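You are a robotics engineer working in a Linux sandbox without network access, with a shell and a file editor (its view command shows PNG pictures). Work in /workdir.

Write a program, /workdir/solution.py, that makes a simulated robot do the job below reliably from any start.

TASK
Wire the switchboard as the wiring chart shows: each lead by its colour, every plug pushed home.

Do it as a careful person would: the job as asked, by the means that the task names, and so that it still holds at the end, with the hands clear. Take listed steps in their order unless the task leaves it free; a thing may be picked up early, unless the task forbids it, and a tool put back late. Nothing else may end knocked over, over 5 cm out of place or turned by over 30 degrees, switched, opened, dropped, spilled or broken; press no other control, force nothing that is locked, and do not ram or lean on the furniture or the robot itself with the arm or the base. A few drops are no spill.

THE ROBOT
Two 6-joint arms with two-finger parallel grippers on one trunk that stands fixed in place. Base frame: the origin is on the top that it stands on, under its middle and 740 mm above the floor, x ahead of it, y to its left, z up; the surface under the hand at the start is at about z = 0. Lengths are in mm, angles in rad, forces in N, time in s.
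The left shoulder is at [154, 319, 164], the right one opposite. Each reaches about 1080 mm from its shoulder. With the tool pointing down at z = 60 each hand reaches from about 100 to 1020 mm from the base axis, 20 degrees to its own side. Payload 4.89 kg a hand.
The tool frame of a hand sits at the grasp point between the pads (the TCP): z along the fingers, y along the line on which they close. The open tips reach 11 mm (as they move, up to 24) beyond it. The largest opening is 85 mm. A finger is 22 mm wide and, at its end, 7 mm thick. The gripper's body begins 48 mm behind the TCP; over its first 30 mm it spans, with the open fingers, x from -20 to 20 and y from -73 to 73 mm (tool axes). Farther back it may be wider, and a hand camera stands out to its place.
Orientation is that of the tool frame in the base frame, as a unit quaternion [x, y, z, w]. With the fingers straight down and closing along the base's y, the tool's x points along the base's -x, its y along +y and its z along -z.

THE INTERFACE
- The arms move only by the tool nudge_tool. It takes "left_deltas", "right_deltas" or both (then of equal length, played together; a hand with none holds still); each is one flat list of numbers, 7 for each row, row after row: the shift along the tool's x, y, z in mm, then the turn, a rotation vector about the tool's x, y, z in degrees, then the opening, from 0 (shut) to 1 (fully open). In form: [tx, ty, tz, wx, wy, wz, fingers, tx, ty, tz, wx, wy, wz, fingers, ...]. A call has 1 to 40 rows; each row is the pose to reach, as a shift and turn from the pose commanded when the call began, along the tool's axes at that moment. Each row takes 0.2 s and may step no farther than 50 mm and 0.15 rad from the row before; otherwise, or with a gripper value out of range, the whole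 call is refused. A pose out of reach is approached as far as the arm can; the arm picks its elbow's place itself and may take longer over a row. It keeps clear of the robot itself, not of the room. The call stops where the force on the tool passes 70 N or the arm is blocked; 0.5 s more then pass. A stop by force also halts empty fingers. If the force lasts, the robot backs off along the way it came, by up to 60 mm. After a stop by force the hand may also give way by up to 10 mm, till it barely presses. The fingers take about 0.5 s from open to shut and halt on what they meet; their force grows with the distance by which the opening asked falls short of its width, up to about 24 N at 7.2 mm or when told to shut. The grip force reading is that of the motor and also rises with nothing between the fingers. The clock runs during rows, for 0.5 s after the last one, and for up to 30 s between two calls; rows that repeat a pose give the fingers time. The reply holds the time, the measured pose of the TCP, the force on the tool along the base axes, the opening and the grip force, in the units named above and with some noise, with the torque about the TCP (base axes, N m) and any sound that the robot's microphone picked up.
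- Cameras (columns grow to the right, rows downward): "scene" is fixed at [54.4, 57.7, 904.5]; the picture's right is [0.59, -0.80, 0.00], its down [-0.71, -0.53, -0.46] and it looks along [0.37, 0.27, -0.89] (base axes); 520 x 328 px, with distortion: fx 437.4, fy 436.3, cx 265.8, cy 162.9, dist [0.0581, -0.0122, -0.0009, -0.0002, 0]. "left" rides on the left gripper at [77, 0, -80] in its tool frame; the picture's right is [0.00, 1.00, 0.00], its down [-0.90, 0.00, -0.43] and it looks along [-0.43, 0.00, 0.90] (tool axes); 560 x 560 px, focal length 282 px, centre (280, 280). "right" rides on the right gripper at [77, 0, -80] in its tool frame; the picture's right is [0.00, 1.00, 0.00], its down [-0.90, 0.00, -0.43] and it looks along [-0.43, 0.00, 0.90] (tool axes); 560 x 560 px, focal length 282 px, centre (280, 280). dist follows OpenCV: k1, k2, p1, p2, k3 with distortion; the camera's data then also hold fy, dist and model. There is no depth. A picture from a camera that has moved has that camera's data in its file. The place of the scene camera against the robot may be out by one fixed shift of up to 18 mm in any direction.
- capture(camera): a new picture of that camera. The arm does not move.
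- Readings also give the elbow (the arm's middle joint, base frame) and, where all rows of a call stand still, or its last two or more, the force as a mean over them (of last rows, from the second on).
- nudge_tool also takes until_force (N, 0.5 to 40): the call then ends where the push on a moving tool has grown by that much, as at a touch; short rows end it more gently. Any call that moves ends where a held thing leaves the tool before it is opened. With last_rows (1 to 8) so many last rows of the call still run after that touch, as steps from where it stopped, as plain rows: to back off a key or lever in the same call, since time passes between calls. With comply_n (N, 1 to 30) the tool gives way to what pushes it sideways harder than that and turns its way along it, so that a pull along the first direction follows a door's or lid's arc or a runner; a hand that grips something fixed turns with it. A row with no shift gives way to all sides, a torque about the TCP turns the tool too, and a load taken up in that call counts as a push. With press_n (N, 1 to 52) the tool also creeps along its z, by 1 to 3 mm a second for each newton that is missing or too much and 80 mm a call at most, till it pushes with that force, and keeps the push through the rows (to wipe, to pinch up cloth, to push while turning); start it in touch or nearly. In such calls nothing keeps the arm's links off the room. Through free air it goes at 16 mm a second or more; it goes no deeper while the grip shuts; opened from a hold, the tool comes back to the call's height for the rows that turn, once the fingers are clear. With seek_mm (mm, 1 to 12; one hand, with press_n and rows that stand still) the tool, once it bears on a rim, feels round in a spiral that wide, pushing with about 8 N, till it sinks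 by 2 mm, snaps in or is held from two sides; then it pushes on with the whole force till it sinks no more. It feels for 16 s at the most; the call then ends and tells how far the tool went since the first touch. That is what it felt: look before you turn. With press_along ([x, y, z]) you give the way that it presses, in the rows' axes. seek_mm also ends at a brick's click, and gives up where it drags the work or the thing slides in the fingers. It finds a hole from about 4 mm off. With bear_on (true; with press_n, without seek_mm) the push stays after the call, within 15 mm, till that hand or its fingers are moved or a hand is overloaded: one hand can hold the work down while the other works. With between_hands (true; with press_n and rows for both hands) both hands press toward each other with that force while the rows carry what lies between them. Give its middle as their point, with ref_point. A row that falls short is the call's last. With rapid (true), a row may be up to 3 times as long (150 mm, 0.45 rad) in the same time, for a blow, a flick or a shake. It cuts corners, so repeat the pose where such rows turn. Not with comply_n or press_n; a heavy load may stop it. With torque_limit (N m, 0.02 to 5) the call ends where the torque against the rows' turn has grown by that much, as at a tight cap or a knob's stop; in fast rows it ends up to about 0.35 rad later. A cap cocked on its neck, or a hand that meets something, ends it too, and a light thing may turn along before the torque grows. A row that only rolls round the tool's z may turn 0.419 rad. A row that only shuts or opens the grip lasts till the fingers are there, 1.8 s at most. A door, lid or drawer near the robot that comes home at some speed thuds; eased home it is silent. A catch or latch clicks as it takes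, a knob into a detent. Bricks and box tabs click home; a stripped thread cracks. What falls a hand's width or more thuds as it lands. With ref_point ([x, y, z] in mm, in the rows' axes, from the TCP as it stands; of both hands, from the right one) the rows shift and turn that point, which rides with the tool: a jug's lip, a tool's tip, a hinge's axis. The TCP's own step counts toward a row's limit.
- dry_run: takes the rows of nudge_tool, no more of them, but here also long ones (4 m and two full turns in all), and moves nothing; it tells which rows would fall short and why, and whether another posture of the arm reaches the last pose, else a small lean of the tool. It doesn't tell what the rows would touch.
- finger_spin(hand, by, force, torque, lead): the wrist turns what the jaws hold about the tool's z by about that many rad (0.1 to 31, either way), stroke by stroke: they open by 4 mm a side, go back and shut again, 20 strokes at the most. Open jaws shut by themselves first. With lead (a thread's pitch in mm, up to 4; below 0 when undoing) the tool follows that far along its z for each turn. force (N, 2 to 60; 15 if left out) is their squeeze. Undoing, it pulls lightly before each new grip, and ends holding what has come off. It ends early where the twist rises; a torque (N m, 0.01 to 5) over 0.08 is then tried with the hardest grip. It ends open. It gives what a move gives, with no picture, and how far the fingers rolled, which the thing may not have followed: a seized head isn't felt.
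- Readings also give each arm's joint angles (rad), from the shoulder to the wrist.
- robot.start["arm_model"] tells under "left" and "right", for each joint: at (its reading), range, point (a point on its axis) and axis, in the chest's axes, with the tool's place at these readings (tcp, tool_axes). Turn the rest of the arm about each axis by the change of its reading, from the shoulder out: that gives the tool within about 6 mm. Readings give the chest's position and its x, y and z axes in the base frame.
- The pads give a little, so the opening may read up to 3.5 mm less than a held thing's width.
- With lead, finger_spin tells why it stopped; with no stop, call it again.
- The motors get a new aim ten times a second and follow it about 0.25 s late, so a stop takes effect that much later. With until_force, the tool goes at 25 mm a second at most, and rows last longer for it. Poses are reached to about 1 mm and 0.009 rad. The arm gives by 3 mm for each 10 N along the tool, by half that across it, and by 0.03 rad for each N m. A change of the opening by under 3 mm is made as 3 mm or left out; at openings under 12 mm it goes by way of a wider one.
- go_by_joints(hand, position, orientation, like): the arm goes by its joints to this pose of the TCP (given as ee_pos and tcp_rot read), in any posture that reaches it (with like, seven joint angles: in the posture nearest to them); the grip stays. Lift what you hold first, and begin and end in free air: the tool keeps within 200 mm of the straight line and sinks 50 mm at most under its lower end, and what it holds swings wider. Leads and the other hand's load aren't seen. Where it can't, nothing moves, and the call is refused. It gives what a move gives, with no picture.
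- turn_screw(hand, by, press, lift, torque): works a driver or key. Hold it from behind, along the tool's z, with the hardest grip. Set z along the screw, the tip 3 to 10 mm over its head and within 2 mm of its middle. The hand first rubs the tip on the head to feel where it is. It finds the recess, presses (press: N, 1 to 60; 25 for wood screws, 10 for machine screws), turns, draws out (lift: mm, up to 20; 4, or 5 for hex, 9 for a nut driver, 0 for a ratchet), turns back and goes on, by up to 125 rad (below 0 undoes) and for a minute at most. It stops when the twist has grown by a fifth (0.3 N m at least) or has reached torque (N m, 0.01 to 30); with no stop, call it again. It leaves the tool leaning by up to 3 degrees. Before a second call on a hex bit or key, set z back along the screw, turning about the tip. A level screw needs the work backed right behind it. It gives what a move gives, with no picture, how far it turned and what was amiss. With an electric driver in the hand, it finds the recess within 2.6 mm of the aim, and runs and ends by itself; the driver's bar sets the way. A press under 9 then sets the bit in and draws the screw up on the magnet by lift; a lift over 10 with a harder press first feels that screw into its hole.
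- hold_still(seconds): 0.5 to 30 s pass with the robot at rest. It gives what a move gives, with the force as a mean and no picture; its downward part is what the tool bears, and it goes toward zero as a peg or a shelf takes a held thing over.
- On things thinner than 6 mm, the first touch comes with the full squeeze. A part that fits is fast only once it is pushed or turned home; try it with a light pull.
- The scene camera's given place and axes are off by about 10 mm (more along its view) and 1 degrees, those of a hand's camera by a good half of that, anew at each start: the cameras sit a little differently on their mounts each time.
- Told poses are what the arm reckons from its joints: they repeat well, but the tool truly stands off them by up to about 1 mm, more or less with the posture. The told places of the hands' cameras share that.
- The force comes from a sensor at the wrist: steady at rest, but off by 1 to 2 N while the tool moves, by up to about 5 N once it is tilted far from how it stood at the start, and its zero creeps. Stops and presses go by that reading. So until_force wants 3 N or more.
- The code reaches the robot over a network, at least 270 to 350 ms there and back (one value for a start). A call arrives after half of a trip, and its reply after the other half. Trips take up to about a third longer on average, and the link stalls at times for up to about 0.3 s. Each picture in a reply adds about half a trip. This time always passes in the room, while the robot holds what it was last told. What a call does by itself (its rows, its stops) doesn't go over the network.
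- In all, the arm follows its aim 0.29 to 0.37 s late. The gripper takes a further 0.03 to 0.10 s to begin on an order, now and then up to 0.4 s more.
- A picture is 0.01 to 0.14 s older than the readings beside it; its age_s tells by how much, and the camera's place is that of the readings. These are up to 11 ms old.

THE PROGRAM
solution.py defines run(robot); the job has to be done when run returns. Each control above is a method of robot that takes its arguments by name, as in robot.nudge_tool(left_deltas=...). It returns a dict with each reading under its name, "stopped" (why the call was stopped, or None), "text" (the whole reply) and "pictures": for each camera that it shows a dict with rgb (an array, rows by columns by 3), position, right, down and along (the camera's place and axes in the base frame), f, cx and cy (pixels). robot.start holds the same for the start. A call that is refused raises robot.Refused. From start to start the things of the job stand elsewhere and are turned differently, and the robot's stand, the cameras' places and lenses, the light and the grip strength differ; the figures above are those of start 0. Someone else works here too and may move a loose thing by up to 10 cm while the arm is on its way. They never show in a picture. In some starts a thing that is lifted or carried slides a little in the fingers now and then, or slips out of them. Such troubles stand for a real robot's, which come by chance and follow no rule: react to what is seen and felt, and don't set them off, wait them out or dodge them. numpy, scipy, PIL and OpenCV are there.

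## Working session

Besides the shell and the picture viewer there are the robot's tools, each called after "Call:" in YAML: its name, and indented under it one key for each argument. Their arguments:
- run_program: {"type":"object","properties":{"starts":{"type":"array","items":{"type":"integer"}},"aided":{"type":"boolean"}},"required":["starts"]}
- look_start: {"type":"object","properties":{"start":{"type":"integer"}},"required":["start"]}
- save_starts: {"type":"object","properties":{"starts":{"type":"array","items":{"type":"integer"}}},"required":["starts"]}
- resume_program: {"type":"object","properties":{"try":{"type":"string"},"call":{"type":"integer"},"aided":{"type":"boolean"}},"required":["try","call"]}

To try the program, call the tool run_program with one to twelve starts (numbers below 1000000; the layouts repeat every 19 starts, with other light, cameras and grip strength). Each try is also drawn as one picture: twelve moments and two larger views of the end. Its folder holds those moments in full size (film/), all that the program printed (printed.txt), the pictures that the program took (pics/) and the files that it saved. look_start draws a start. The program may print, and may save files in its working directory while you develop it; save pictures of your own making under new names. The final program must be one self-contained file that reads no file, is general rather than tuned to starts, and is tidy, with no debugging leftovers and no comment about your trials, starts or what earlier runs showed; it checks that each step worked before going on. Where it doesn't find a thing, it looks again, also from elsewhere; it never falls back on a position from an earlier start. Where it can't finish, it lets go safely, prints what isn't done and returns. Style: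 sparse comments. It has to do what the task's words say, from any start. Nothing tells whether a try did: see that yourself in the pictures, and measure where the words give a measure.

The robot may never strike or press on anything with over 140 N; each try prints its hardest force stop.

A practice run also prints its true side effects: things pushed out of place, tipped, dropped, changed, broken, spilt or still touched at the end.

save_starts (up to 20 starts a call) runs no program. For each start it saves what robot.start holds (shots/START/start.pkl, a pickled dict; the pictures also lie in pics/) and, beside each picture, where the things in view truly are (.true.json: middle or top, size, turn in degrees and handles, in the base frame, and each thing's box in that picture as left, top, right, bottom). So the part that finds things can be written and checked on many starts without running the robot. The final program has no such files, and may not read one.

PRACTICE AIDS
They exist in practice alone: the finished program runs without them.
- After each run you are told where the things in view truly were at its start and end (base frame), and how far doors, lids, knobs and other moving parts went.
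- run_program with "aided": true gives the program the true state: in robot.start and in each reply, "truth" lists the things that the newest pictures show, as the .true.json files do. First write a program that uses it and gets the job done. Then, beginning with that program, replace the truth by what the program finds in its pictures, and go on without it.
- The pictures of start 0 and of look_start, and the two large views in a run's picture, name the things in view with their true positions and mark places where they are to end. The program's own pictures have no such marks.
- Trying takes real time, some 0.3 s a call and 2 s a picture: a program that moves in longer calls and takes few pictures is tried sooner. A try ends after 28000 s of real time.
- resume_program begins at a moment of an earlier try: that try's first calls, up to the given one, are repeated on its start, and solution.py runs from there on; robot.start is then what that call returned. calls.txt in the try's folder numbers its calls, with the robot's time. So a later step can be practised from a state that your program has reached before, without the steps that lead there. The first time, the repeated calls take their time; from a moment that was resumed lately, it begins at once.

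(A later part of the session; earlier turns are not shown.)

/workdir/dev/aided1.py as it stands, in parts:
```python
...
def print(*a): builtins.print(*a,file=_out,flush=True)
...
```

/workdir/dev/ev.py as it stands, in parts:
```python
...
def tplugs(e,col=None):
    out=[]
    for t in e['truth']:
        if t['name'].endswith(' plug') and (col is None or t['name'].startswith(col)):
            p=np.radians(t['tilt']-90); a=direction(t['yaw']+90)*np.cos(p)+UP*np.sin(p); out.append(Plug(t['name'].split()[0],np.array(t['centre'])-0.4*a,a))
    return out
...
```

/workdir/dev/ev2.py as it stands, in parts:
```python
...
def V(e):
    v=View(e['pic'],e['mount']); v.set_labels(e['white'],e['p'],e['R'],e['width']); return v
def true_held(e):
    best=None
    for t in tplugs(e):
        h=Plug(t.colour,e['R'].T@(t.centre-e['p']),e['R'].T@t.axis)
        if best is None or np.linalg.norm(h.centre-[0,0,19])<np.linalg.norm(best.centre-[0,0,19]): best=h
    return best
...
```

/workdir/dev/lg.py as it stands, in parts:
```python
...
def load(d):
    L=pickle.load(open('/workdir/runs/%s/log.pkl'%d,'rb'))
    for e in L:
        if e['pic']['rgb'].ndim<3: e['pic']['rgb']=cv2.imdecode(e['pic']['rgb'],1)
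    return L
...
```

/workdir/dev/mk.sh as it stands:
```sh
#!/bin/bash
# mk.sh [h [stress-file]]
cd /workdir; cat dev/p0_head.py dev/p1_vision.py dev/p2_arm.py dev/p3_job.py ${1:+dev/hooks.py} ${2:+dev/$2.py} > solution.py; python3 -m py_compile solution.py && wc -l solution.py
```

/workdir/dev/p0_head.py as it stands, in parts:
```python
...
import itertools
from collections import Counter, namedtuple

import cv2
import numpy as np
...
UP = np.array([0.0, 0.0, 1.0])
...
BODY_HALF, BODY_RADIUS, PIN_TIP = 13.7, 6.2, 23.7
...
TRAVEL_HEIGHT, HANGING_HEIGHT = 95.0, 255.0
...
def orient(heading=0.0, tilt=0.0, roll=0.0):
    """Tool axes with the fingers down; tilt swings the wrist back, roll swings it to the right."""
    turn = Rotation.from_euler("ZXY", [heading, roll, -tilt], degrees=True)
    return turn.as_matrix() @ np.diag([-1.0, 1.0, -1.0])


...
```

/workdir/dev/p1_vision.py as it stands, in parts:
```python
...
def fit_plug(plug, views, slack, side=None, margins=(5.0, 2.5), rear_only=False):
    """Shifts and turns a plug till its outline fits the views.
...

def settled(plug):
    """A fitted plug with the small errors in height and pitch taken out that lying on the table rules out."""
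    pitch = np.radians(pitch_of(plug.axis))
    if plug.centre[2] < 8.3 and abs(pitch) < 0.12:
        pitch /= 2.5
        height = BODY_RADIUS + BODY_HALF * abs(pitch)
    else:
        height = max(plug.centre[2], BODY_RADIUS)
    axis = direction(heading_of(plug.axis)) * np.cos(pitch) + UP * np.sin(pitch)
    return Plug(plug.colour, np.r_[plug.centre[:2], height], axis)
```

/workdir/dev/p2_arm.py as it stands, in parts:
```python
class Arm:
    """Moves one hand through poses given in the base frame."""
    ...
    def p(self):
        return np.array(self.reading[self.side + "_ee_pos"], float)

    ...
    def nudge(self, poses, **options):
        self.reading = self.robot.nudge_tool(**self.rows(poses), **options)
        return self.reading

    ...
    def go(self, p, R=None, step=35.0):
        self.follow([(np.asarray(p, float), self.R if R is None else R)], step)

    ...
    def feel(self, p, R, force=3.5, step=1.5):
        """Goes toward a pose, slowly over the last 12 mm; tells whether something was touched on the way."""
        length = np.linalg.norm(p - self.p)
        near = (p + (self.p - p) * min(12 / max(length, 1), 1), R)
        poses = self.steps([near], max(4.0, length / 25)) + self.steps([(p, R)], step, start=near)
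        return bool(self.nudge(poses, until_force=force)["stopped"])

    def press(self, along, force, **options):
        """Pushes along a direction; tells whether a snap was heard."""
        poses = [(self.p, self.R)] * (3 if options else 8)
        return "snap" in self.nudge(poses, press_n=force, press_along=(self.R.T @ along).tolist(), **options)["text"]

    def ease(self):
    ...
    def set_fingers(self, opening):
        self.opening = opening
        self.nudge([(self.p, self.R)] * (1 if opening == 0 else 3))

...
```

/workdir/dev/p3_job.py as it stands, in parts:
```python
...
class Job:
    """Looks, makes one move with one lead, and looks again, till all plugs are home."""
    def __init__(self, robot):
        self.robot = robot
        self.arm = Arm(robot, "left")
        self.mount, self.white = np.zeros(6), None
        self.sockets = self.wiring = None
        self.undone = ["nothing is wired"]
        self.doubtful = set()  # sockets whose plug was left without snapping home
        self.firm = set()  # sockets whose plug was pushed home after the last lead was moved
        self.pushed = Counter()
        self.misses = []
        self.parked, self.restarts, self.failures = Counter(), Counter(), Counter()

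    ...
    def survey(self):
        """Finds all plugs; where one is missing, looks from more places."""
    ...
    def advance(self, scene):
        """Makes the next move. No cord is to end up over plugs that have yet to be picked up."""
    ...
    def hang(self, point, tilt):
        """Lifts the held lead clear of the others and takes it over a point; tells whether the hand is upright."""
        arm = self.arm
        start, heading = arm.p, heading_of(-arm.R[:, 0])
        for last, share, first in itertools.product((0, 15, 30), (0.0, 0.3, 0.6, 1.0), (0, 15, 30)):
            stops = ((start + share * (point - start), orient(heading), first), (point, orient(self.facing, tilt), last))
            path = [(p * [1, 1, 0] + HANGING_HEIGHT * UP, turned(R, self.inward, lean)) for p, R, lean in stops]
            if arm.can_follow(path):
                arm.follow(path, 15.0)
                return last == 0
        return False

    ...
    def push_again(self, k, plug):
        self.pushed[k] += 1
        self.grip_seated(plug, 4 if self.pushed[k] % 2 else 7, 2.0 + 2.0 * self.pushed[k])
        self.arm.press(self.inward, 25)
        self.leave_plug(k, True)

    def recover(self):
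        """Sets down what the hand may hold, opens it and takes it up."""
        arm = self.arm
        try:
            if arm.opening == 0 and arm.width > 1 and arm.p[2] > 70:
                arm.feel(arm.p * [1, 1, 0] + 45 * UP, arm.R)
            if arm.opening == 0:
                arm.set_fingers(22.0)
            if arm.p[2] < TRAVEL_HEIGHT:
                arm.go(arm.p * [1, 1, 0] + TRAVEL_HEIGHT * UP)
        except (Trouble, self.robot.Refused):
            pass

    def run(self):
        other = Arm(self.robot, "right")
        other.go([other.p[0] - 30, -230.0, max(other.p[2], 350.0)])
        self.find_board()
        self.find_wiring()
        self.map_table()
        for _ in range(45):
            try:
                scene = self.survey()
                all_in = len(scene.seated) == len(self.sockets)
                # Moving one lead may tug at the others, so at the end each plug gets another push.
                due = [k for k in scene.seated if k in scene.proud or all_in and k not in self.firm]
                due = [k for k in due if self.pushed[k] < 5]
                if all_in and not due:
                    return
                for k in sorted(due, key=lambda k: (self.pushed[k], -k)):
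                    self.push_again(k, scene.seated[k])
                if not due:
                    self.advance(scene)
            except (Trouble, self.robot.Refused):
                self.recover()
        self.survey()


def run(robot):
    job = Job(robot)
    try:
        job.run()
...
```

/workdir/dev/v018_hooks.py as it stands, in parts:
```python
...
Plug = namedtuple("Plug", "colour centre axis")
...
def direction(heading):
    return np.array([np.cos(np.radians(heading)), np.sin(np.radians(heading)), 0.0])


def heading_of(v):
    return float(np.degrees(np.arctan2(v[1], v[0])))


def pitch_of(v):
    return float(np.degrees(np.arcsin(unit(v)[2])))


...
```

Call:
run_program:
  starts: [49,50,51,53,54,55,56,57]
  aided: true

```text
start 49: the program ran to its end; ended at 634 s after 434 calls; force stops 0; side effects: none; picture: runs/020_start49/film.png
truly, at the start (base frame, mm): brown lead middle [304.0, 150.0, 3.0]; brown plug middle [384.0, 155.0, 6.0], turned -112.0 degrees; brown plug middle [359.0, 92.0, 6.0], turned -111.0 degrees; red lead middle [283.0, 368.0, 3.0]; red plug middle [327.0, 434.0, 6.0], turned -59.0 degrees; red plug middle [362.0, 376.0, 6.0], turned -59.0 degrees; yellow lead middle [277.0, 247.0, 3.0]; yellow plug middle [341.0, 295.0, 6.0], turned -78.0 degrees; yellow plug middle [354.0, 229.0, 6.0], turned -78.0 degrees; blue lead middle [233.0, 273.0, 2.0]; blue plug middle [392.0, 477.0, 6.0], turned -98.0 degrees; blue plug middle [327.0, 32.0, 6.0], turned -98.0 degrees; pump plunger middle [430.0, -95.0, 60.0], turned -90.0 degrees; pump barrel middle [360.0, -95.0, 52.0], turned -90.0 degrees; dip tube middle [285.0, -95.0, 57.0], turned -90.0 degrees; starch bottle middle [310.0, -245.0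, 64.0], turned -90.0 degrees
truly, at the end (base frame, mm): brown lead middle [350.0, 401.0, 26.0]; brown plug middle [417.0, 340.0, 36.0], turned -90.0 degrees; red lead middle [345.0, 254.0, 28.0]; red plug middle [417.0, 290.0, 36.0], turned -90.0 degrees; yellow lead middle [345.0, 135.0, 28.0]; yellow plug middle [417.0, 170.0, 36.0], turned -90.0 degrees; yellow plug middle [417.0, 100.0, 36.0], turned -90.0 degrees; blue lead middle [267.0, 239.0, 10.0]; blue plug middle [417.0, 410.0, 36.0], turned -90.0 degrees; blue plug middle [417.0, 50.0, 36.0], turned -90.0 degrees; dip tube middle [285.0, -95.0, 57.0], turned -90.0 degrees; pump barrel middle [360.0, -95.0, 52.0], turned -90.0 degrees; pump plunger middle [430.0, -95.0, 60.0], turned -90.0 degrees; starch bottle middle [310.0, -245.0, 64.0], turned -90.0 degrees; spray head middle [445.0, -300.0, 25.0], turned -90.0 degrees; thumb button middle [210.0, -185.0, 14.0], turned -90.0 degrees

start 50: the program ran to its end; ended at 679 s after 458 calls; force stops 0; side effects: none; picture: runs/020_start50/film.png
truly, at the start (base frame, mm): brown lead middle [231.0, 122.0, 5.0]; brown plug middle [278.0, 184.0, 6.0], turned -63.0 degrees; brown plug middle [312.0, 128.0, 6.0], turned -63.0 degrees; red lead middle [283.0, 388.0, 3.0]; red plug middle [360.0, 386.0, 6.0], turned -115.0 degrees; red plug middle [339.0, 335.0, 6.0], turned -109.0 degrees; yellow lead middle [295.0, 226.0, 3.0]; yellow plug middle [367.0, 249.0, 6.0], turned -91.0 degrees; yellow plug middle [366.0, 181.0, 6.0], turned -91.0 degrees; blue lead middle [233.0, 310.0, 3.0]; blue plug middle [397.0, 519.0, 6.0], turned -93.0 degrees; blue plug middle [335.0, 68.0, 6.0], turned -101.0 degrees; pump plunger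 middle [430.0, -95.0, 60.0], turned -90.0 degrees; wiring chart middle [638.0, 255.0, 132.0], turned -90.0 degrees; pump barrel middle [360.0, -95.0, 52.0], turned -90.0 degrees; dip tube middle [285.0, -95.0, 57.0], turned -90.0 degrees
truly, at the end (base frame, mm): brown lead middle [349.0, 400.0, 25.0]; brown plug middle [417.0, 460.0, 35.0], turned -89.0 degrees; brown plug middle [417.0, 340.0, 36.0], turned -90.0 degrees; red lead middle [345.0, 255.0, 28.0]; red plug middle [417.0, 290.0, 36.0], turned -90.0 degrees; yellow lead middle [346.0, 145.0, 27.0]; yellow plug middle [417.0, 170.0, 36.0], turned -90.0 degrees; yellow plug middle [417.0, 100.0, 36.0], turned -91.0 degrees; blue lead middle [268.0, 239.0, 10.0]; blue plug middle [417.0, 410.0, 36.0], turned -90.0 degrees; blue plug middle [417.0, 50.0, 36.0], turned -90.0 degrees; dip tube middle [285.0, -95.0, 57.0], turned -90.0 degrees; pump barrel middle [360.0, -95.0, 52.0], turned -90.0 degrees; pump plunger middle [430.0, -95.0, 60.0], turned -90.0 degrees; starch bottle middle [310.0, -245.0, 64.0], turned -90.0 degrees; leaflet middle [629.0, -265.0, 133.0], turned -90.0 degrees

start 51: the program ran to its end; ended at 639 s after 433 calls; force stops 0; side effects: none; picture: runs/020_start51/film.png
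truly, at the start (base frame, mm): brown lead middle [232.0, 207.0, 4.0]; brown plug middle [303.0, 244.0, 7.0], turned -87.0 degrees; brown plug middle [307.0, 176.0, 6.0], turned -87.0 degrees; red lead middle [287.0, 406.0, 3.0]; red plug middle [366.0, 415.0, 6.0], turned -109.0 degrees; red plug middle [344.0, 350.0, 6.0], turned -109.0 degrees; yellow lead middle [286.0, 229.0, 3.0]; yellow plug middle [344.0, 283.0, 6.0], turned -72.0 degrees; yellow plug middle [365.0, 218.0, 6.0], turned -72.0 degrees; blue lead middle [212.0, 294.0, 2.0]; blue plug middle [340.0, 519.0, 6.0], turned -90.0 degrees; blue plug middle [340.0, 69.0, 6.0], turned -90.0 degrees; pump plunger middle [430.0, -95.0, 60.0], turned -90.0 degrees; pump barrel middle [360.0, -95.0, 52.0], turned -90.0 degrees; dip tube middle [285.0, -95.0, 57.0], turned -90.0 degrees; wiring chart middle [638.0, 274.0, 132.0], turned -89.0 degrees
truly, at the end (base frame, mm): brown lead middle [349.0, 400.0, 27.0]; brown plug middle [417.0, 340.0, 36.0], turned -90.0 degrees; red lead middle [345.0, 254.0, 29.0]; red plug middle [417.0, 290.0, 36.0], turned -90.0 degrees; red plug middle [417.0, 220.0, 36.0], turned -90.0 degrees; yellow lead middle [345.0, 134.0, 29.0]; yellow plug middle [417.0, 170.0, 36.0], turned -90.0 degrees; yellow plug middle [417.0, 100.0, 36.0], turned -90.0 degrees; blue lead middle [268.0, 242.0, 10.0]; blue plug middle [417.0, 410.0, 36.0], turned -90.0 degrees; blue plug middle [417.0, 50.0, 36.0], turned -90.0 degrees; dip tube middle [285.0, -95.0, 57.0], turned -90.0 degrees; pump barrel middle [360.0, -95.0, 52.0], turned -90.0 degrees; pump plunger middle [430.0, -95.0, 60.0], turned -90.0 degrees; starch bottle middle [310.0, -245.0, 64.0], turned -90.0 degrees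; thumb button middle [210.0, -185.0, 14.0], turned -90.0 degrees

start 53: the program ran to its end; ended at 696 s after 495 calls; force stops 0; side effects: none; picture: runs/020_start53/film.png
truly, at the start (base frame, mm): brown lead middle [302.0, 97.0, 3.0]; brown plug middle [351.0, 157.0, 6.0], turned -60.0 degrees; brown plug middle [385.0, 98.0, 6.0], turned -60.0 degrees; red lead middle [263.0, 395.0, 3.0]; red plug middle [342.0, 392.0, 6.0], turned -118.0 degrees; red plug middle [310.0, 331.0, 6.0], turned -118.0 degrees; yellow lead middle [304.0, 280.0, 3.0]; yellow plug middle [381.0, 300.0, 6.0], turned -101.0 degrees; yellow plug middle [368.0, 234.0, 6.0], turned -101.0 degrees; blue lead middle [229.0, 292.0, 2.0]; blue plug middle [371.0, 508.0, 6.0], turned -94.0 degrees; blue plug middle [342.0, 59.0, 6.0], turned -94.0 degrees; pump plunger middle [430.0, -95.0, 60.0], turned -90.0 degrees; pump barrel middle [360.0, -95.0, 52.0], turned -90.0 degrees; dip tube middle [285.0, -95.0, 57.0], turned -90.0 degrees; wiring chart middle [637.0, 189.0, 132.0], turned -89.0 degrees
truly, at the end (base frame, mm): brown lead middle [349.0, 404.0, 28.0]; brown plug middle [417.0, 460.0, 36.0], turned -90.0 degrees; brown plug middle [417.0, 340.0, 36.0], turned -90.0 degrees; red lead middle [345.0, 255.0, 30.0]; red plug middle [417.0, 290.0, 36.0], turned -90.0 degrees; yellow lead middle [345.0, 135.0, 30.0]; yellow plug middle [417.0, 170.0, 36.0], turned -90.0 degrees; yellow plug middle [417.0, 100.0, 36.0], turned -90.0 degrees; blue lead middle [267.0, 240.0, 11.0]; blue plug middle [417.0, 410.0, 36.0], turned -90.0 degrees; blue plug middle [417.0, 50.0, 36.0], turned -90.0 degrees; dip tube middle [285.0, -95.0, 57.0], turned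 -90.0 degrees; pump barrel middle [360.0, -95.0, 52.0], turned -90.0 degrees; pump plunger middle [430.0, -95.0, 60.0], turned -90.0 degrees; starch bottle middle [310.0, -245.0, 64.0], turned -90.0 degrees; spray head middle [445.0, -300.0, 25.0], turned -90.0 degrees

start 54: the program ran to its end; ended at 575 s after 395 calls; force stops 0; side effects: none; picture: runs/020_start54/film.png
truly, at the start (base frame, mm): brown lead middle [232.0, 152.0, 3.0]; brown plug middle [301.0, 193.0, 6.0], turned -83.0 degrees; brown plug middle [308.0, 126.0, 6.0], turned -85.0 degrees; red lead middle [263.0, 385.0, 3.0]; red plug middle [342.0, 386.0, 6.0], turned -115.0 degrees; red plug middle [314.0, 324.0, 6.0], turned -115.0 degrees; yellow lead middle [297.0, 209.0, 3.0]; yellow plug middle [354.0, 265.0, 6.0], turned -71.0 degrees; yellow plug middle [377.0, 201.0, 6.0], turned -71.0 degrees; blue lead middle [205.0, 235.0, 2.0]; blue plug middle [360.0, 442.0, 6.0], turned -97.0 degrees; blue plug middle [303.0, -4.0, 6.0], turned -97.0 degrees; pump plunger middle [430.0, -95.0, 60.0], turned -90.0 degrees; wiring chart middle [638.0, 255.0, 132.0], turned -90.0 degrees; pump barrel middle [360.0, -95.0, 52.0], turned -90.0 degrees; dip tube middle [285.0, -95.0, 57.0], turned -90.0 degrees
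truly, at the end (base frame, mm): brown lead middle [349.0, 401.0, 27.0]; brown plug middle [417.0, 340.0, 36.0], turned -90.0 degrees; red lead middle [345.0, 255.0, 28.0]; red plug middle [417.0, 290.0, 36.0], turned -90.0 degrees; red plug middle [417.0, 220.0, 36.0], turned -90.0 degrees; yellow lead middle [345.0, 135.0, 28.0]; yellow plug middle [417.0, 170.0, 36.0], turned -90.0 degrees; yellow plug middle [417.0, 100.0, 36.0], turned -91.0 degrees; blue lead middle [265.0, 232.0, 11.0]; blue plug middle [417.0, 50.0, 36.0], turned -90.0 degrees; dip tube middle [285.0, -95.0, 57.0], turned -90.0 degrees; pump barrel middle [360.0, -95.0, 52.0], turned -90.0 degrees; pump plunger middle [430.0, -95.0, 60.0], turned -90.0 degrees; starch bottle middle [310.0, -245.0, 64.0], turned -90.0 degrees; leaflet middle [629.0, -265.0, 133.0], turned -90.0 degrees; spray head middle [445.0, -300.0, 25.0], turned -90.0 degrees

start 55: the program ran to its end; ended at 669 s after 469 calls; force stops 0; side effects: none; picture: runs/020_start55/film.png
truly, at the start (base frame, mm): brown lead middle [231.0, 175.0, 5.0]; brown plug middle [308.0, 189.0, 6.0], turned -106.0 degrees; brown plug middle [293.0, 122.0, 6.0], turned -106.0 degrees; red lead middle [272.0, 365.0, 3.0]; red plug middle [325.0, 424.0, 6.0], turned -67.0 degrees; red plug middle [351.0, 361.0, 6.0], turned -67.0 degrees; yellow lead middle [308.0, 252.0, 3.0]; yellow plug middle [371.0, 299.0, 6.0], turned -78.0 degrees; yellow plug middle [385.0, 233.0, 6.0], turned -78.0 degrees; blue lead middle [239.0, 242.0, 2.0]; blue plug middle [367.0, 466.0, 6.0], turned -90.0 degrees; blue plug middle [367.0, 16.0, 6.0], turned -92.0 degrees; pump plunger middle [430.0, -95.0, 60.0], turned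 -90.0 degrees; pump barrel middle [360.0, -95.0, 52.0], turned -90.0 degrees; dip tube middle [285.0, -95.0, 57.0], turned -90.0 degrees; starch bottle middle [310.0, -245.0, 64.0], turned -90.0 degrees
truly, at the end (base frame, mm): brown lead middle [349.0, 402.0, 27.0]; brown plug middle [417.0, 340.0, 36.0], turned -91.0 degrees; red lead middle [345.0, 255.0, 30.0]; red plug middle [417.0, 290.0, 36.0], turned -90.0 degrees; red plug middle [417.0, 220.0, 36.0], turned -91.0 degrees; yellow lead middle [345.0, 135.0, 31.0]; yellow plug middle [417.0, 170.0, 36.0], turned -90.0 degrees; yellow plug middle [417.0, 100.0, 36.0], turned -90.0 degrees; blue lead middle [267.0, 228.0, 10.0]; blue plug middle [417.0, 410.0, 36.0], turned -90.0 degrees; blue plug middle [417.0, 50.0, 36.0], turned -90.0 degrees; dip tube middle [285.0, -95.0, 57.0], turned -90.0 degrees; pump barrel middle [360.0, -95.0, 52.0], turned -90.0 degrees; pump plunger middle [430.0, -95.0, 60.0], turned -90.0 degrees; starch bottle middle [310.0, -245.0, 64.0], turned -90.0 degrees; thumb button middle [210.0, -185.0, 14.0], turned -90.0 degrees

start 56: the program ran to its end; ended at 630 s after 438 calls; force stops 0; side effects: none; picture: runs/020_start56/film.png
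truly, at the start (base frame, mm): brown lead middle [318.0, 163.0, 3.0]; brown plug middle [394.0, 191.0, 6.0], turned -93.0 degrees; brown plug middle [387.0, 123.0, 6.0], turned -95.0 degrees; red lead middle [250.0, 334.0, 3.0]; red plug middle [306.0, 392.0, 6.0], turned -66.0 degrees; red plug middle [325.0, 337.0, 6.0], turned -60.0 degrees; yellow lead middle [262.0, 261.0, 4.0]; yellow plug middle [341.0, 273.0, 6.0], turned -105.0 degrees; yellow plug middle [322.0, 212.0, 6.0], turned -103.0 degrees; blue lead middle [230.0, 194.0, 2.0]; blue plug middle [315.0, 439.0, 6.0], turned -80.0 degrees; blue plug middle [396.0, -4.0, 6.0], turned -80.0 degrees; pump plunger middle [430.0, -95.0, 60.0], turned -90.0 degrees; pump barrel middle [360.0, -95.0, 52.0], turned -90.0 degrees; dip tube middle [285.0, -95.0, 57.0], turned -90.0 degrees; starch bottle middle [310.0, -245.0, 64.0], turned -90.0 degrees
truly, at the end (base frame, mm): brown lead middle [349.0, 401.0, 26.0]; brown plug middle [417.0, 460.0, 36.0], turned -90.0 degrees; brown plug middle [417.0, 340.0, 36.0], turned -90.0 degrees; red lead middle [345.0, 255.0, 29.0]; red plug middle [417.0, 290.0, 36.0], turned -90.0 degrees; red plug middle [417.0, 220.0, 36.0], turned -91.0 degrees; yellow lead middle [346.0, 135.0, 26.0]; yellow plug middle [417.0, 170.0, 36.0], turned -90.0 degrees; yellow plug middle [417.0, 100.0, 36.0], turned -90.0 degrees; blue lead middle [271.0, 213.0, 10.0]; blue plug middle [417.0, 410.0, 36.0], turned -90.0 degrees; blue plug middle [417.0, 50.0, 36.0], turned -90.0 degrees; dip tube middle [285.0, -95.0, 57.0], turned -90.0 degrees; pump barrel middle [360.0, -95.0, 52.0], turned -90.0 degrees; pump plunger middle [430.0, -95.0, 60.0], turned -90.0 degrees;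 starch bottle middle [310.0, -245.0, 64.0], turned -90.0 degrees

start 57: the program ran to its end; ended at 645 s after 467 calls; force stops 0; side effects: none; picture: runs/020_start57/film.png
truly, at the start (base frame, mm): brown lead middle [267.0, 139.0, 3.0]; brown plug middle [345.0, 158.0, 6.0], turned -101.0 degrees; brown plug middle [331.0, 91.0, 6.0], turned -101.0 degrees; red lead middle [274.0, 415.0, 3.0]; red plug middle [353.0, 418.0, 6.0], turned -113.0 degrees; red plug middle [327.0, 356.0, 6.0], turned -113.0 degrees; yellow lead middle [295.0, 226.0, 3.0]; yellow plug middle [347.0, 286.0, 6.0], turned -66.0 degrees; yellow plug middle [375.0, 224.0, 6.0], turned -66.0 degrees; blue lead middle [215.0, 264.0, 2.0]; blue plug middle [316.0, 502.0, 6.0], turned -84.0 degrees; blue plug middle [367.0, 55.0, 6.0], turned -83.0 degrees; pump plunger middle [430.0, -95.0, 60.0], turned -90.0 degrees; pump barrel middle [360.0, -95.0, 52.0], turned -90.0 degrees; dip tube middle [285.0, -95.0, 57.0], turned -90.0 degrees; wiring chart middle [638.0, 255.0, 132.0], turned -90.0 degrees
truly, at the end (base frame, mm): brown lead middle [349.0, 401.0, 27.0]; brown plug middle [417.0, 460.0, 36.0], turned -90.0 degrees; brown plug middle [417.0, 340.0, 36.0], turned -90.0 degrees; red lead middle [345.0, 255.0, 28.0]; red plug middle [417.0, 290.0, 36.0], turned -90.0 degrees; red plug middle [417.0, 220.0, 36.0], turned -90.0 degrees; yellow lead middle [345.0, 135.0, 28.0]; yellow plug middle [417.0, 170.0, 36.0], turned -90.0 degrees; yellow plug middle [417.0, 100.0, 36.0], turned -90.0 degrees; blue lead middle [268.0, 241.0, 11.0]; blue plug middle [417.0, 410.0, 36.0], turned -90.0 degrees; blue plug middle [417.0, 50.0, 36.0], turned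 -90.0 degrees; dip tube middle [285.0, -95.0, 57.0], turned -90.0 degrees; pump barrel middle [360.0, -95.0, 52.0], turned -90.0 degrees; pump plunger middle [430.0, -95.0, 60.0], turned -90.0 degrees; starch bottle middle [310.0, -245.0, 64.0], turned -90.0 degrees
```

```bash
cd /workdir; python3 dev/sum.py 020 | grep -v "Trouble('dropped')"; sed -n 80,104p runs/019_start48/out.txt | cut -c1-170; grep "5 views\|8 views" runs/019_start48/out.txt; sed -n 90,103p runs/019_start46/out.txt | cut -c1-170
```

```text
== 020_start49 wire 9 park 1 again 7 cord 0 aside 0 seek 0 wide 0 ['END cpu 48 ']
    57 hold err holds held(-2.2,17.7,t2) TRUE held(-3.3,17.2,t6) w12.0
    59 !! FORCED DROP [256.3 151.4 186.2] ['hang']
    60 !!  heard: thud [256.4 151.3 186.2] ['hang']
    67 hold err holds held(-2.3,17.8,t2) TRUE held(-2.1,16.8,t7) w12.0
    73 hold err holds held(-2.3,17.8,t2) TRUE held(-1.6,17.3,t7) w12.0
== 020_start50 wire 10 park 1 again 7 cord 0 aside 0 seek 0 wide 0 ['END cpu 51 ']
    32 !! FORCED DROP [348.3 297.7  89.1] ['insert']
    72 hold err holds held(-3.0,18.1,t1) TRUE held(-3.8,16.9,t-4) w12.0
    90 !! FORCED DROP [393.5  49.5  54.8] ['insert']
== 020_start51 wire 8 park 2 again 7 cord 0 aside 0 seek 0 wide 0 ['END cpu 52 ']
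    7 !! FORCED DROP [300.7 244.4 158.2] ['hang']
    8 !!  heard: thud [300.7 244.4 158.1] ['hang']
    67 hold err holds held(-2.8,17.2,t2) TRUE held(-1.6,16.6,t6) w12.1
== 020_start53 wire 10 park 1 again 7 cord 0 aside 0 seek 0 wide 0 ['END cpu 54 ']
    14 !! FORCED DROP [365.  235.  130.9] ['hang']
    15 !!  heard: thud [365.  234.9 130.8] ['hang']
    69 !! FORCED DROP [267.1 239.5 182.7] ['hang']
    70 !!  heard: thud [266.7 240.3 182.6] ['hang']
== 020_start54 wire 8 park 1 again 7 cord 0 aside 0 seek 0 wide 0 ['END cpu 42 ']
== 020_start55 wire 9 park 1 again 7 cord 0 aside 0 seek 2 wide 0 ['END cpu 47 ']
    63 !! FORCED DROP [372.3 415.4 213.8] ['insert']
    64 !!  heard: thud [372.2 415.  213.5] ['insert']
    71 hold err holds held(-2.9,17.8,t10) TRUE held(-6.1,21.9,t1) w12.1
    77 hold err holds held(-2.9,17.8,t10) TRUE held(-6.9,21.8,t0) w12.1
    79 hold err holds held(-2.9,17.8,t10) TRUE held(-6.8,20.7,t1) w12.1
    80 !! stop text: stopped in row 3 (left hand): it sank and bears again, or is held from two sides; the commanded pose is now the measured one [409.2 456.
== 020_start56 wire 9 park 1 again 7 cord 0 aside 0 seek 0 wide 0 ['END cpu 44 ']
    8 !! FORCED DROP [231.8  36.4 239.7] ['put_down']
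    9 !!  heard: thud [231.7  36.5 239.7] ['put_down']
    58 !! FORCED DROP [359.5 417.4  89. ] ['insert']
    59 !!  heard: thud [359.4 417.4  89. ] ['insert']
== 020_start57 wire 10 park 1 again 7 cord 0 aside 0 seek 0 wide 0 ['END cpu 47 ']
    8 !! FORCED DROP [237.4  93.8 221.2] ['put_down']
    9 !!  heard: thud [237.3  93.8 221.3] ['put_down']
    18 !! FORCED DROP [372.4 203.3  88.5] ['insert']
    63 !! FORCED DROP [385.  412.   73.7] ['insert']
  > wire [[0 2] ] t568
    plan_grip br(257,134,7 h-2 p-2) [G(3, 22, 0, 0, 0) 0.0]
     close_on [ 0.6 -0.1 -0.7] w12.0 F[-0.3 -0.1  1.5]
    holds held(-2.3,17.7,t2) TRUE held(-3.9,16.8,t6) w12.0
    > hang [[368.8 400.    0. ] 2.0] t584
     hanging [368.7 399.9 255.7] 
     bend 38.193537204225244
    hang_before 0->0
   > insert [held(-2.3,17.7,t2) 0 ] t594
     holds held(-2.3,17.7,t2) TRUE held(-3.0,16.8,t6) w12.0
     press 21  none [410.8 456.7  53.9] F[-11.3  -0.5   1.3]
      press 25  none [411.4 456.5  52. ] F[-26.    2.    2.1]
      press 25  none [411.5 456.3  49.8] F[-24.7   1.1  -0.8]
      press 25  none [415.8 456.5  55.2] F[-25.5   0.1   0.2]
      press 25  none [415.9 456.7  53.4] F[-24.1   1.1  -3.4]
     rock !! False
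    out 1 brown -0.7
   read_scene 3 views in013456 proud[0] [br(380,382,6 h-18 p-0) bl(339,30,6 h-7 p-0)]
 > push_again [0 br(416,460,36 h-1 p-0)] t640
   close_on [-0.7  0.2  0.3] w12.0 F[-0.1  0.9  0.9]
   press 25  none [412.9 457.2  52.4] F[-24.8   0.8   3.2]
    out 1 brown -0.3
   read_scene 3 views in013456 proud[] [br(380,382,6 h-18 p-0) bl(339,29,6 h-8 p-0)]
  > wire [[0 2] ] t674
    plan_grip br(380,382,6 h-18 p-0) [G(3, 17.5, 0, 0, 21) 25.0]
   read_scene 5 views in proud[] [br(352,148,6 h6 p-0) br(356,81,6 h3 p0) re(303,325,6 h10 p-0) re(292,232,6 h-8 p1) ye(284,167,6 h-16 p0) ye(296,231,18 h-14 p-0) bl(388,477,6 h-6 p-0) bl(339,30,6 h-7 p-0)]
   read_scene 5 views in1 proud[] [br(352,148,6 h6 p-0) br(356,81,6 h3 p0) re(303,325,6 h10 p0) re(292,232,6 h-9 p1) ye(284,168,6 h-16 p0) ye(296,231,18 h-14 p1) bl(339,30,6 h-7 p-0)]
  > wire [[0 2] ] t541
    plan_grip br(252,123,8 h9 p-6) [G(3, 22, 0, 0, 0) 0.0]
     close_on [ 0.5 -0.5 -0.7] w12.1 F[-0.2  0.   1.2]
    holds held(-2.7,17.5,t2) TRUE held(-4.7,16.6,t6) w12.1
    > hang [[369. 400.   0.] 2.0] t558
     hanging [368.8 400.1 255.5] 
     bend 37.48485149632366
    hang_before 0->0
   > insert [held(-2.7,17.5,t2) 0 ] t570
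     holds held(-2.7,17.5,t2) TRUE held(-4.2,16.2,t7) w12.1
     press 21  none [407.7 456.4  54.4] F[-21.2  -1.7   7.7]
      press 25  SNAP [410.4 456.5  52.1] F[-29.    2.3   9.2]
     rock !! True
    out 1 brown -0.5
```

View /workdir/v/show.png

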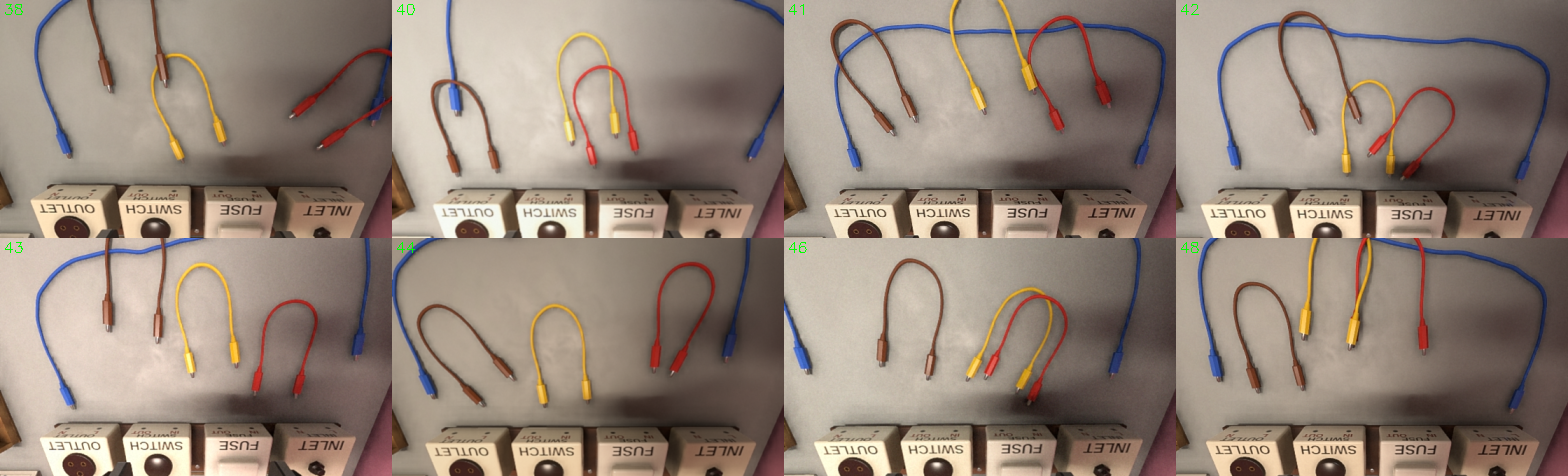

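```bash
cd /workdir && cat > dev/t9.py <<'E'
import sys,glob; exec(open('/workdir/dev/ev2.py').read())
from multiprocessing import Pool
def one(d):
    L=load(d.split('/')[-1]); out=[]
    for i,e in enumerate(L):
        if e['tag']!='pick' or i+1>=len(L) or L[i+1]['tag']!='holds': continue
        views=[V(x) for x in L[i-3:i+1]]
        t=min(tplugs(e),key=lambda t:np.linalg.norm((t.centre-e['p'])[:2]))
        if (e['R'].T@t.axis)[0]>0: t=t._replace(axis=-t.axis)
        g=Plug(t.colour,t.centre,direction(heading_of(t.axis)))
        f=settled(fit_plug(g,views[:3],np.array([5,5,2,15,5]))); f=fit_plug(f,views,np.array([5,5,2,15,5]))
        h=true_held(L[i+1]); h=h._replace(axis=-h.axis) if h.axis[0]>0 else h
        out.append((pitch_of(f.axis),f.centre[2],pitch_of(t.axis),t.centre[2],pitch_of(L[i+1]['R']@h.axis)))
    return out
R=np.array(sum(Pool(2).map(one,sorted(glob.glob('/workdir/runs/01[7-9]_start*')+glob.glob('/workdir/runs/020_start*'))),[])); np.save('/tmp/pitch.npy',R)
for lo,hi in((-30,-7),(-7,-5),(-5,-4),(-4,-3),(-3,-2),(-2,-1),(-1,0),(0,1),(1,2),(2,3),(3,5),(5,30)):
    r=R[(R[:,0]>=lo)&(R[:,0]<hi)]
    if len(r): print(lo,hi,len(r),'fit',r[:,:2].mean(0),'true',r[:,2:4].mean(0),r[:,2].std().round(1),'held',r[:,4].mean().round(1),r[:,4].std().round(1))
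E
OMP_NUM_THREADS=1 python3 dev/t9.py
```

```text
-30 -7 3 fit [-8.9  8.9] true [-9.3  8.7] 2.9 held -5.3 3.1
-7 -5 6 fit [-5.7  7.6] true [-5.8  8. ] 1.3 held -6.2 0.9
-5 -4 5 fit [-4.5  7.3] true [-4.8  7.6] 1.2 held -5.4 1.2
-4 -3 3 fit [-3.4  6.6] true [-2.7  7. ] 0.5 held -2.7 0.5
-3 -2 8 fit [-2.7  6.6] true [-2.6  7. ] 0.5 held -2.9 1.1
-2 -1 18 fit [-1.2  6. ] true [-0.4  6.7] 0.9 held -0.4 1.3
-1 0 72 fit [-0.4  6.1] true [-0.1  6.7] 0.3 held -0.1 0.7
0 1 104 fit [0.4 6.1] true [-0.   6.7] 0.1 held -0.1 0.5
1 2 38 fit [1.3 6.3] true [0.  6.8] 0.0 held -0.1 0.7
2 3 9 fit [2.2 6.3] true [0. 7.] 0.0 held 0.1 0.6
5 30 1 fit [7.8 9. ] true [ 5. 10.] 0.0 held 5.0 0.0
```

```bash
cd /workdir && python3 - <<'E'
s=open('dev/p1_vision.py').read()
a=s.index('def settled')
s=s[:a]+'''def settled(plug):
    """A fitted plug with the small errors in height and pitch taken out that lying on the table rules out."""
    pitch, height = np.radians(pitch_of(plug.axis)), plug.centre[2]
    if height < BODY_RADIUS + 2:
        pitch *= abs(pitch) > np.radians(2.4)
        height = BODY_RADIUS + BODY_HALF * abs(pitch)
    axis = direction(heading_of(plug.axis)) * np.cos(pitch) + UP * np.sin(pitch)
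    return Plug(plug.colour, np.r_[plug.centre[:2], height], axis)


'''
open('dev/p1_vision.py','w').write(s)

s=open('dev/p2_arm.py').read()
s=s.replace('''        poses = [(self.p, self.R)] * (3 if options else 8)
        return "snap" in self.nudge(poses, press_n=force, press_along=(self.R.T @ along).tolist(), **options)["text"]
''','''        for _ in range(2):
            poses = [(self.p, self.R)] * (3 if options else 8)
            snapped = "snap" in self.nudge(poses, press_n=force, press_along=list(self.R.T @ along), **options)["text"]
            if snapped or options or -self.force @ along > 0.75 * force:
                break
        return snapped
''').replace("press_along=list(self.R.T @ along)","press_along=way").replace('''        for _ in range(2):
            poses = [(self.p''','''        way = (self.R.T @ along).tolist()
        for _ in range(2):
            poses = [(self.p''')
open('dev/p2_arm.py','w').write(s)

s=open('dev/p3_job.py').read()
a=s.index('    def recover(self)')
s=s[:a]+'''    def recover(self):
        """Sets down what the hand may hold, opens it and takes it up."""
        arm = self.arm
        with suppress(*self.setbacks):
            if arm.opening == 0 and arm.width > 1 and arm.p[2] > 70:
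                arm.feel(arm.p * [1, 1, 0] + 45 * UP, arm.R)
        with suppress(*self.setbacks):
            if arm.opening == 0:
                arm.set_fingers(22.0)
            if arm.p[2] < TRAVEL_HEIGHT:
                arm.go(arm.p * [1, 1, 0] + TRAVEL_HEIGHT * UP)

    def make_room(self):
        other = Arm(self.robot, "right")
        other.go([other.p[0] - 30, -230.0, max(other.p[2], 350.0)])

    def run(self):
        for step in (self.make_room, self.find_board, self.find_wiring, self.map_table):
            try:
                step()
            except self.setbacks:
                self.recover()
                step()
        for _ in range(45):
            try:
                scene = self.survey()
                all_in = len(scene.seated) == len(self.sockets)
                # Moving one lead may tug at the others, so at the end each plug gets another push.
                due = [k for k in scene.seated if k in scene.proud or (all_in and k not in self.firm)]
                due = [k for k in due if self.pushed[k] < 5]
                if all_in and not due:
                    return
                for k in sorted(due, key=lambda k: (self.pushed[k], -k)):
                    self.push_again(k, scene.seated[k])
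                if not due:
                    self.advance(scene)
            except self.setbacks:
                self.recover()
        self.survey()


def run(robot):
    job = Job(robot)
    try:
        job.run()
    except Exception as trouble:
        print("Stopped:", trouble)
        job.recover()
    for item in job.undone:
        print("Not done:", item)
'''
s=s.replace('''        self.robot = robot
        self.arm = Arm(robot, "left")
        self.mount, self.white = np.zeros(6), None
        self.sockets = self.wiring = None
''','''        self.robot = robot
        self.setbacks = (Trouble, robot.Refused, ValueError)
        self.arm = Arm(robot, "left")
        self.mount, self.white, self.wiring = np.zeros(6), None, None
        self.sockets = self.left = self.inward = self.facing = None
        self.cells = self.table = self.heights = None
''')
s=s.replace('''            stops = ((start + share * (point - start), orient(heading), first), (point, orient(self.facing, tilt), last))
''','''            stops = ((start + share * (point - start), orient(heading), first),
                     (point, orient(self.facing, tilt), last))
''')
open('dev/p3_job.py','w').write(s)
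s=open('dev/p0_head.py').read()
s=s.replace("from collections import Counter, namedtuple\n","from collections import Counter, namedtuple\nfrom contextlib import suppress\n")
open('dev/p0_head.py','w').write(s)
E
dev/mk.sh; awk 'length>120{print FILENAME":"FNR": "length}' dev/p*.py; python3 - <<'E'
import ast,collections
t=ast.parse(open('/workdir/solution.py').read()); c=collections.Counter()
for n in ast.walk(t):
    if isinstance(n,ast.Name) and isinstance(n.ctx,ast.Load): c[n.id]+=1
    if isinstance(n,ast.Attribute) and isinstance(n.ctx,ast.Load): c[n.attr]+=1
for n in ast.walk(t):
    if isinstance(n,(ast.FunctionDef,ast.ClassDef)) and not c[n.name]: print('unused def',n.name)
    if isinstance(n,ast.Name) and isinstance(n.ctx,ast.Store) and not c[n.id]: print('unused',n.id)
    if isinstance(n,ast.FunctionDef):
        used={x.id for x in ast.walk(n) if isinstance(x,ast.Name) and isinstance(x.ctx,ast.Load)}
        for a in n.args.args:
            if a.arg not in used: print('unused arg',n.name,a.arg)
        for x in ast.walk(n):
            if isinstance(x,ast.Name) and isinstance(x.ctx,ast.Store) and x.id not in used and x.id!='_': print('unused local',n.name,x.id)
E
dev/mk.sh h
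```

```text
1195 solution.py
unused def __init__
unused def __init__
unused def __init__
unused _
unused _
unused _
unused _
unused _
unused _
unused _
unused _
unused _
unused _
unused _
unused _
1290 solution.py
```

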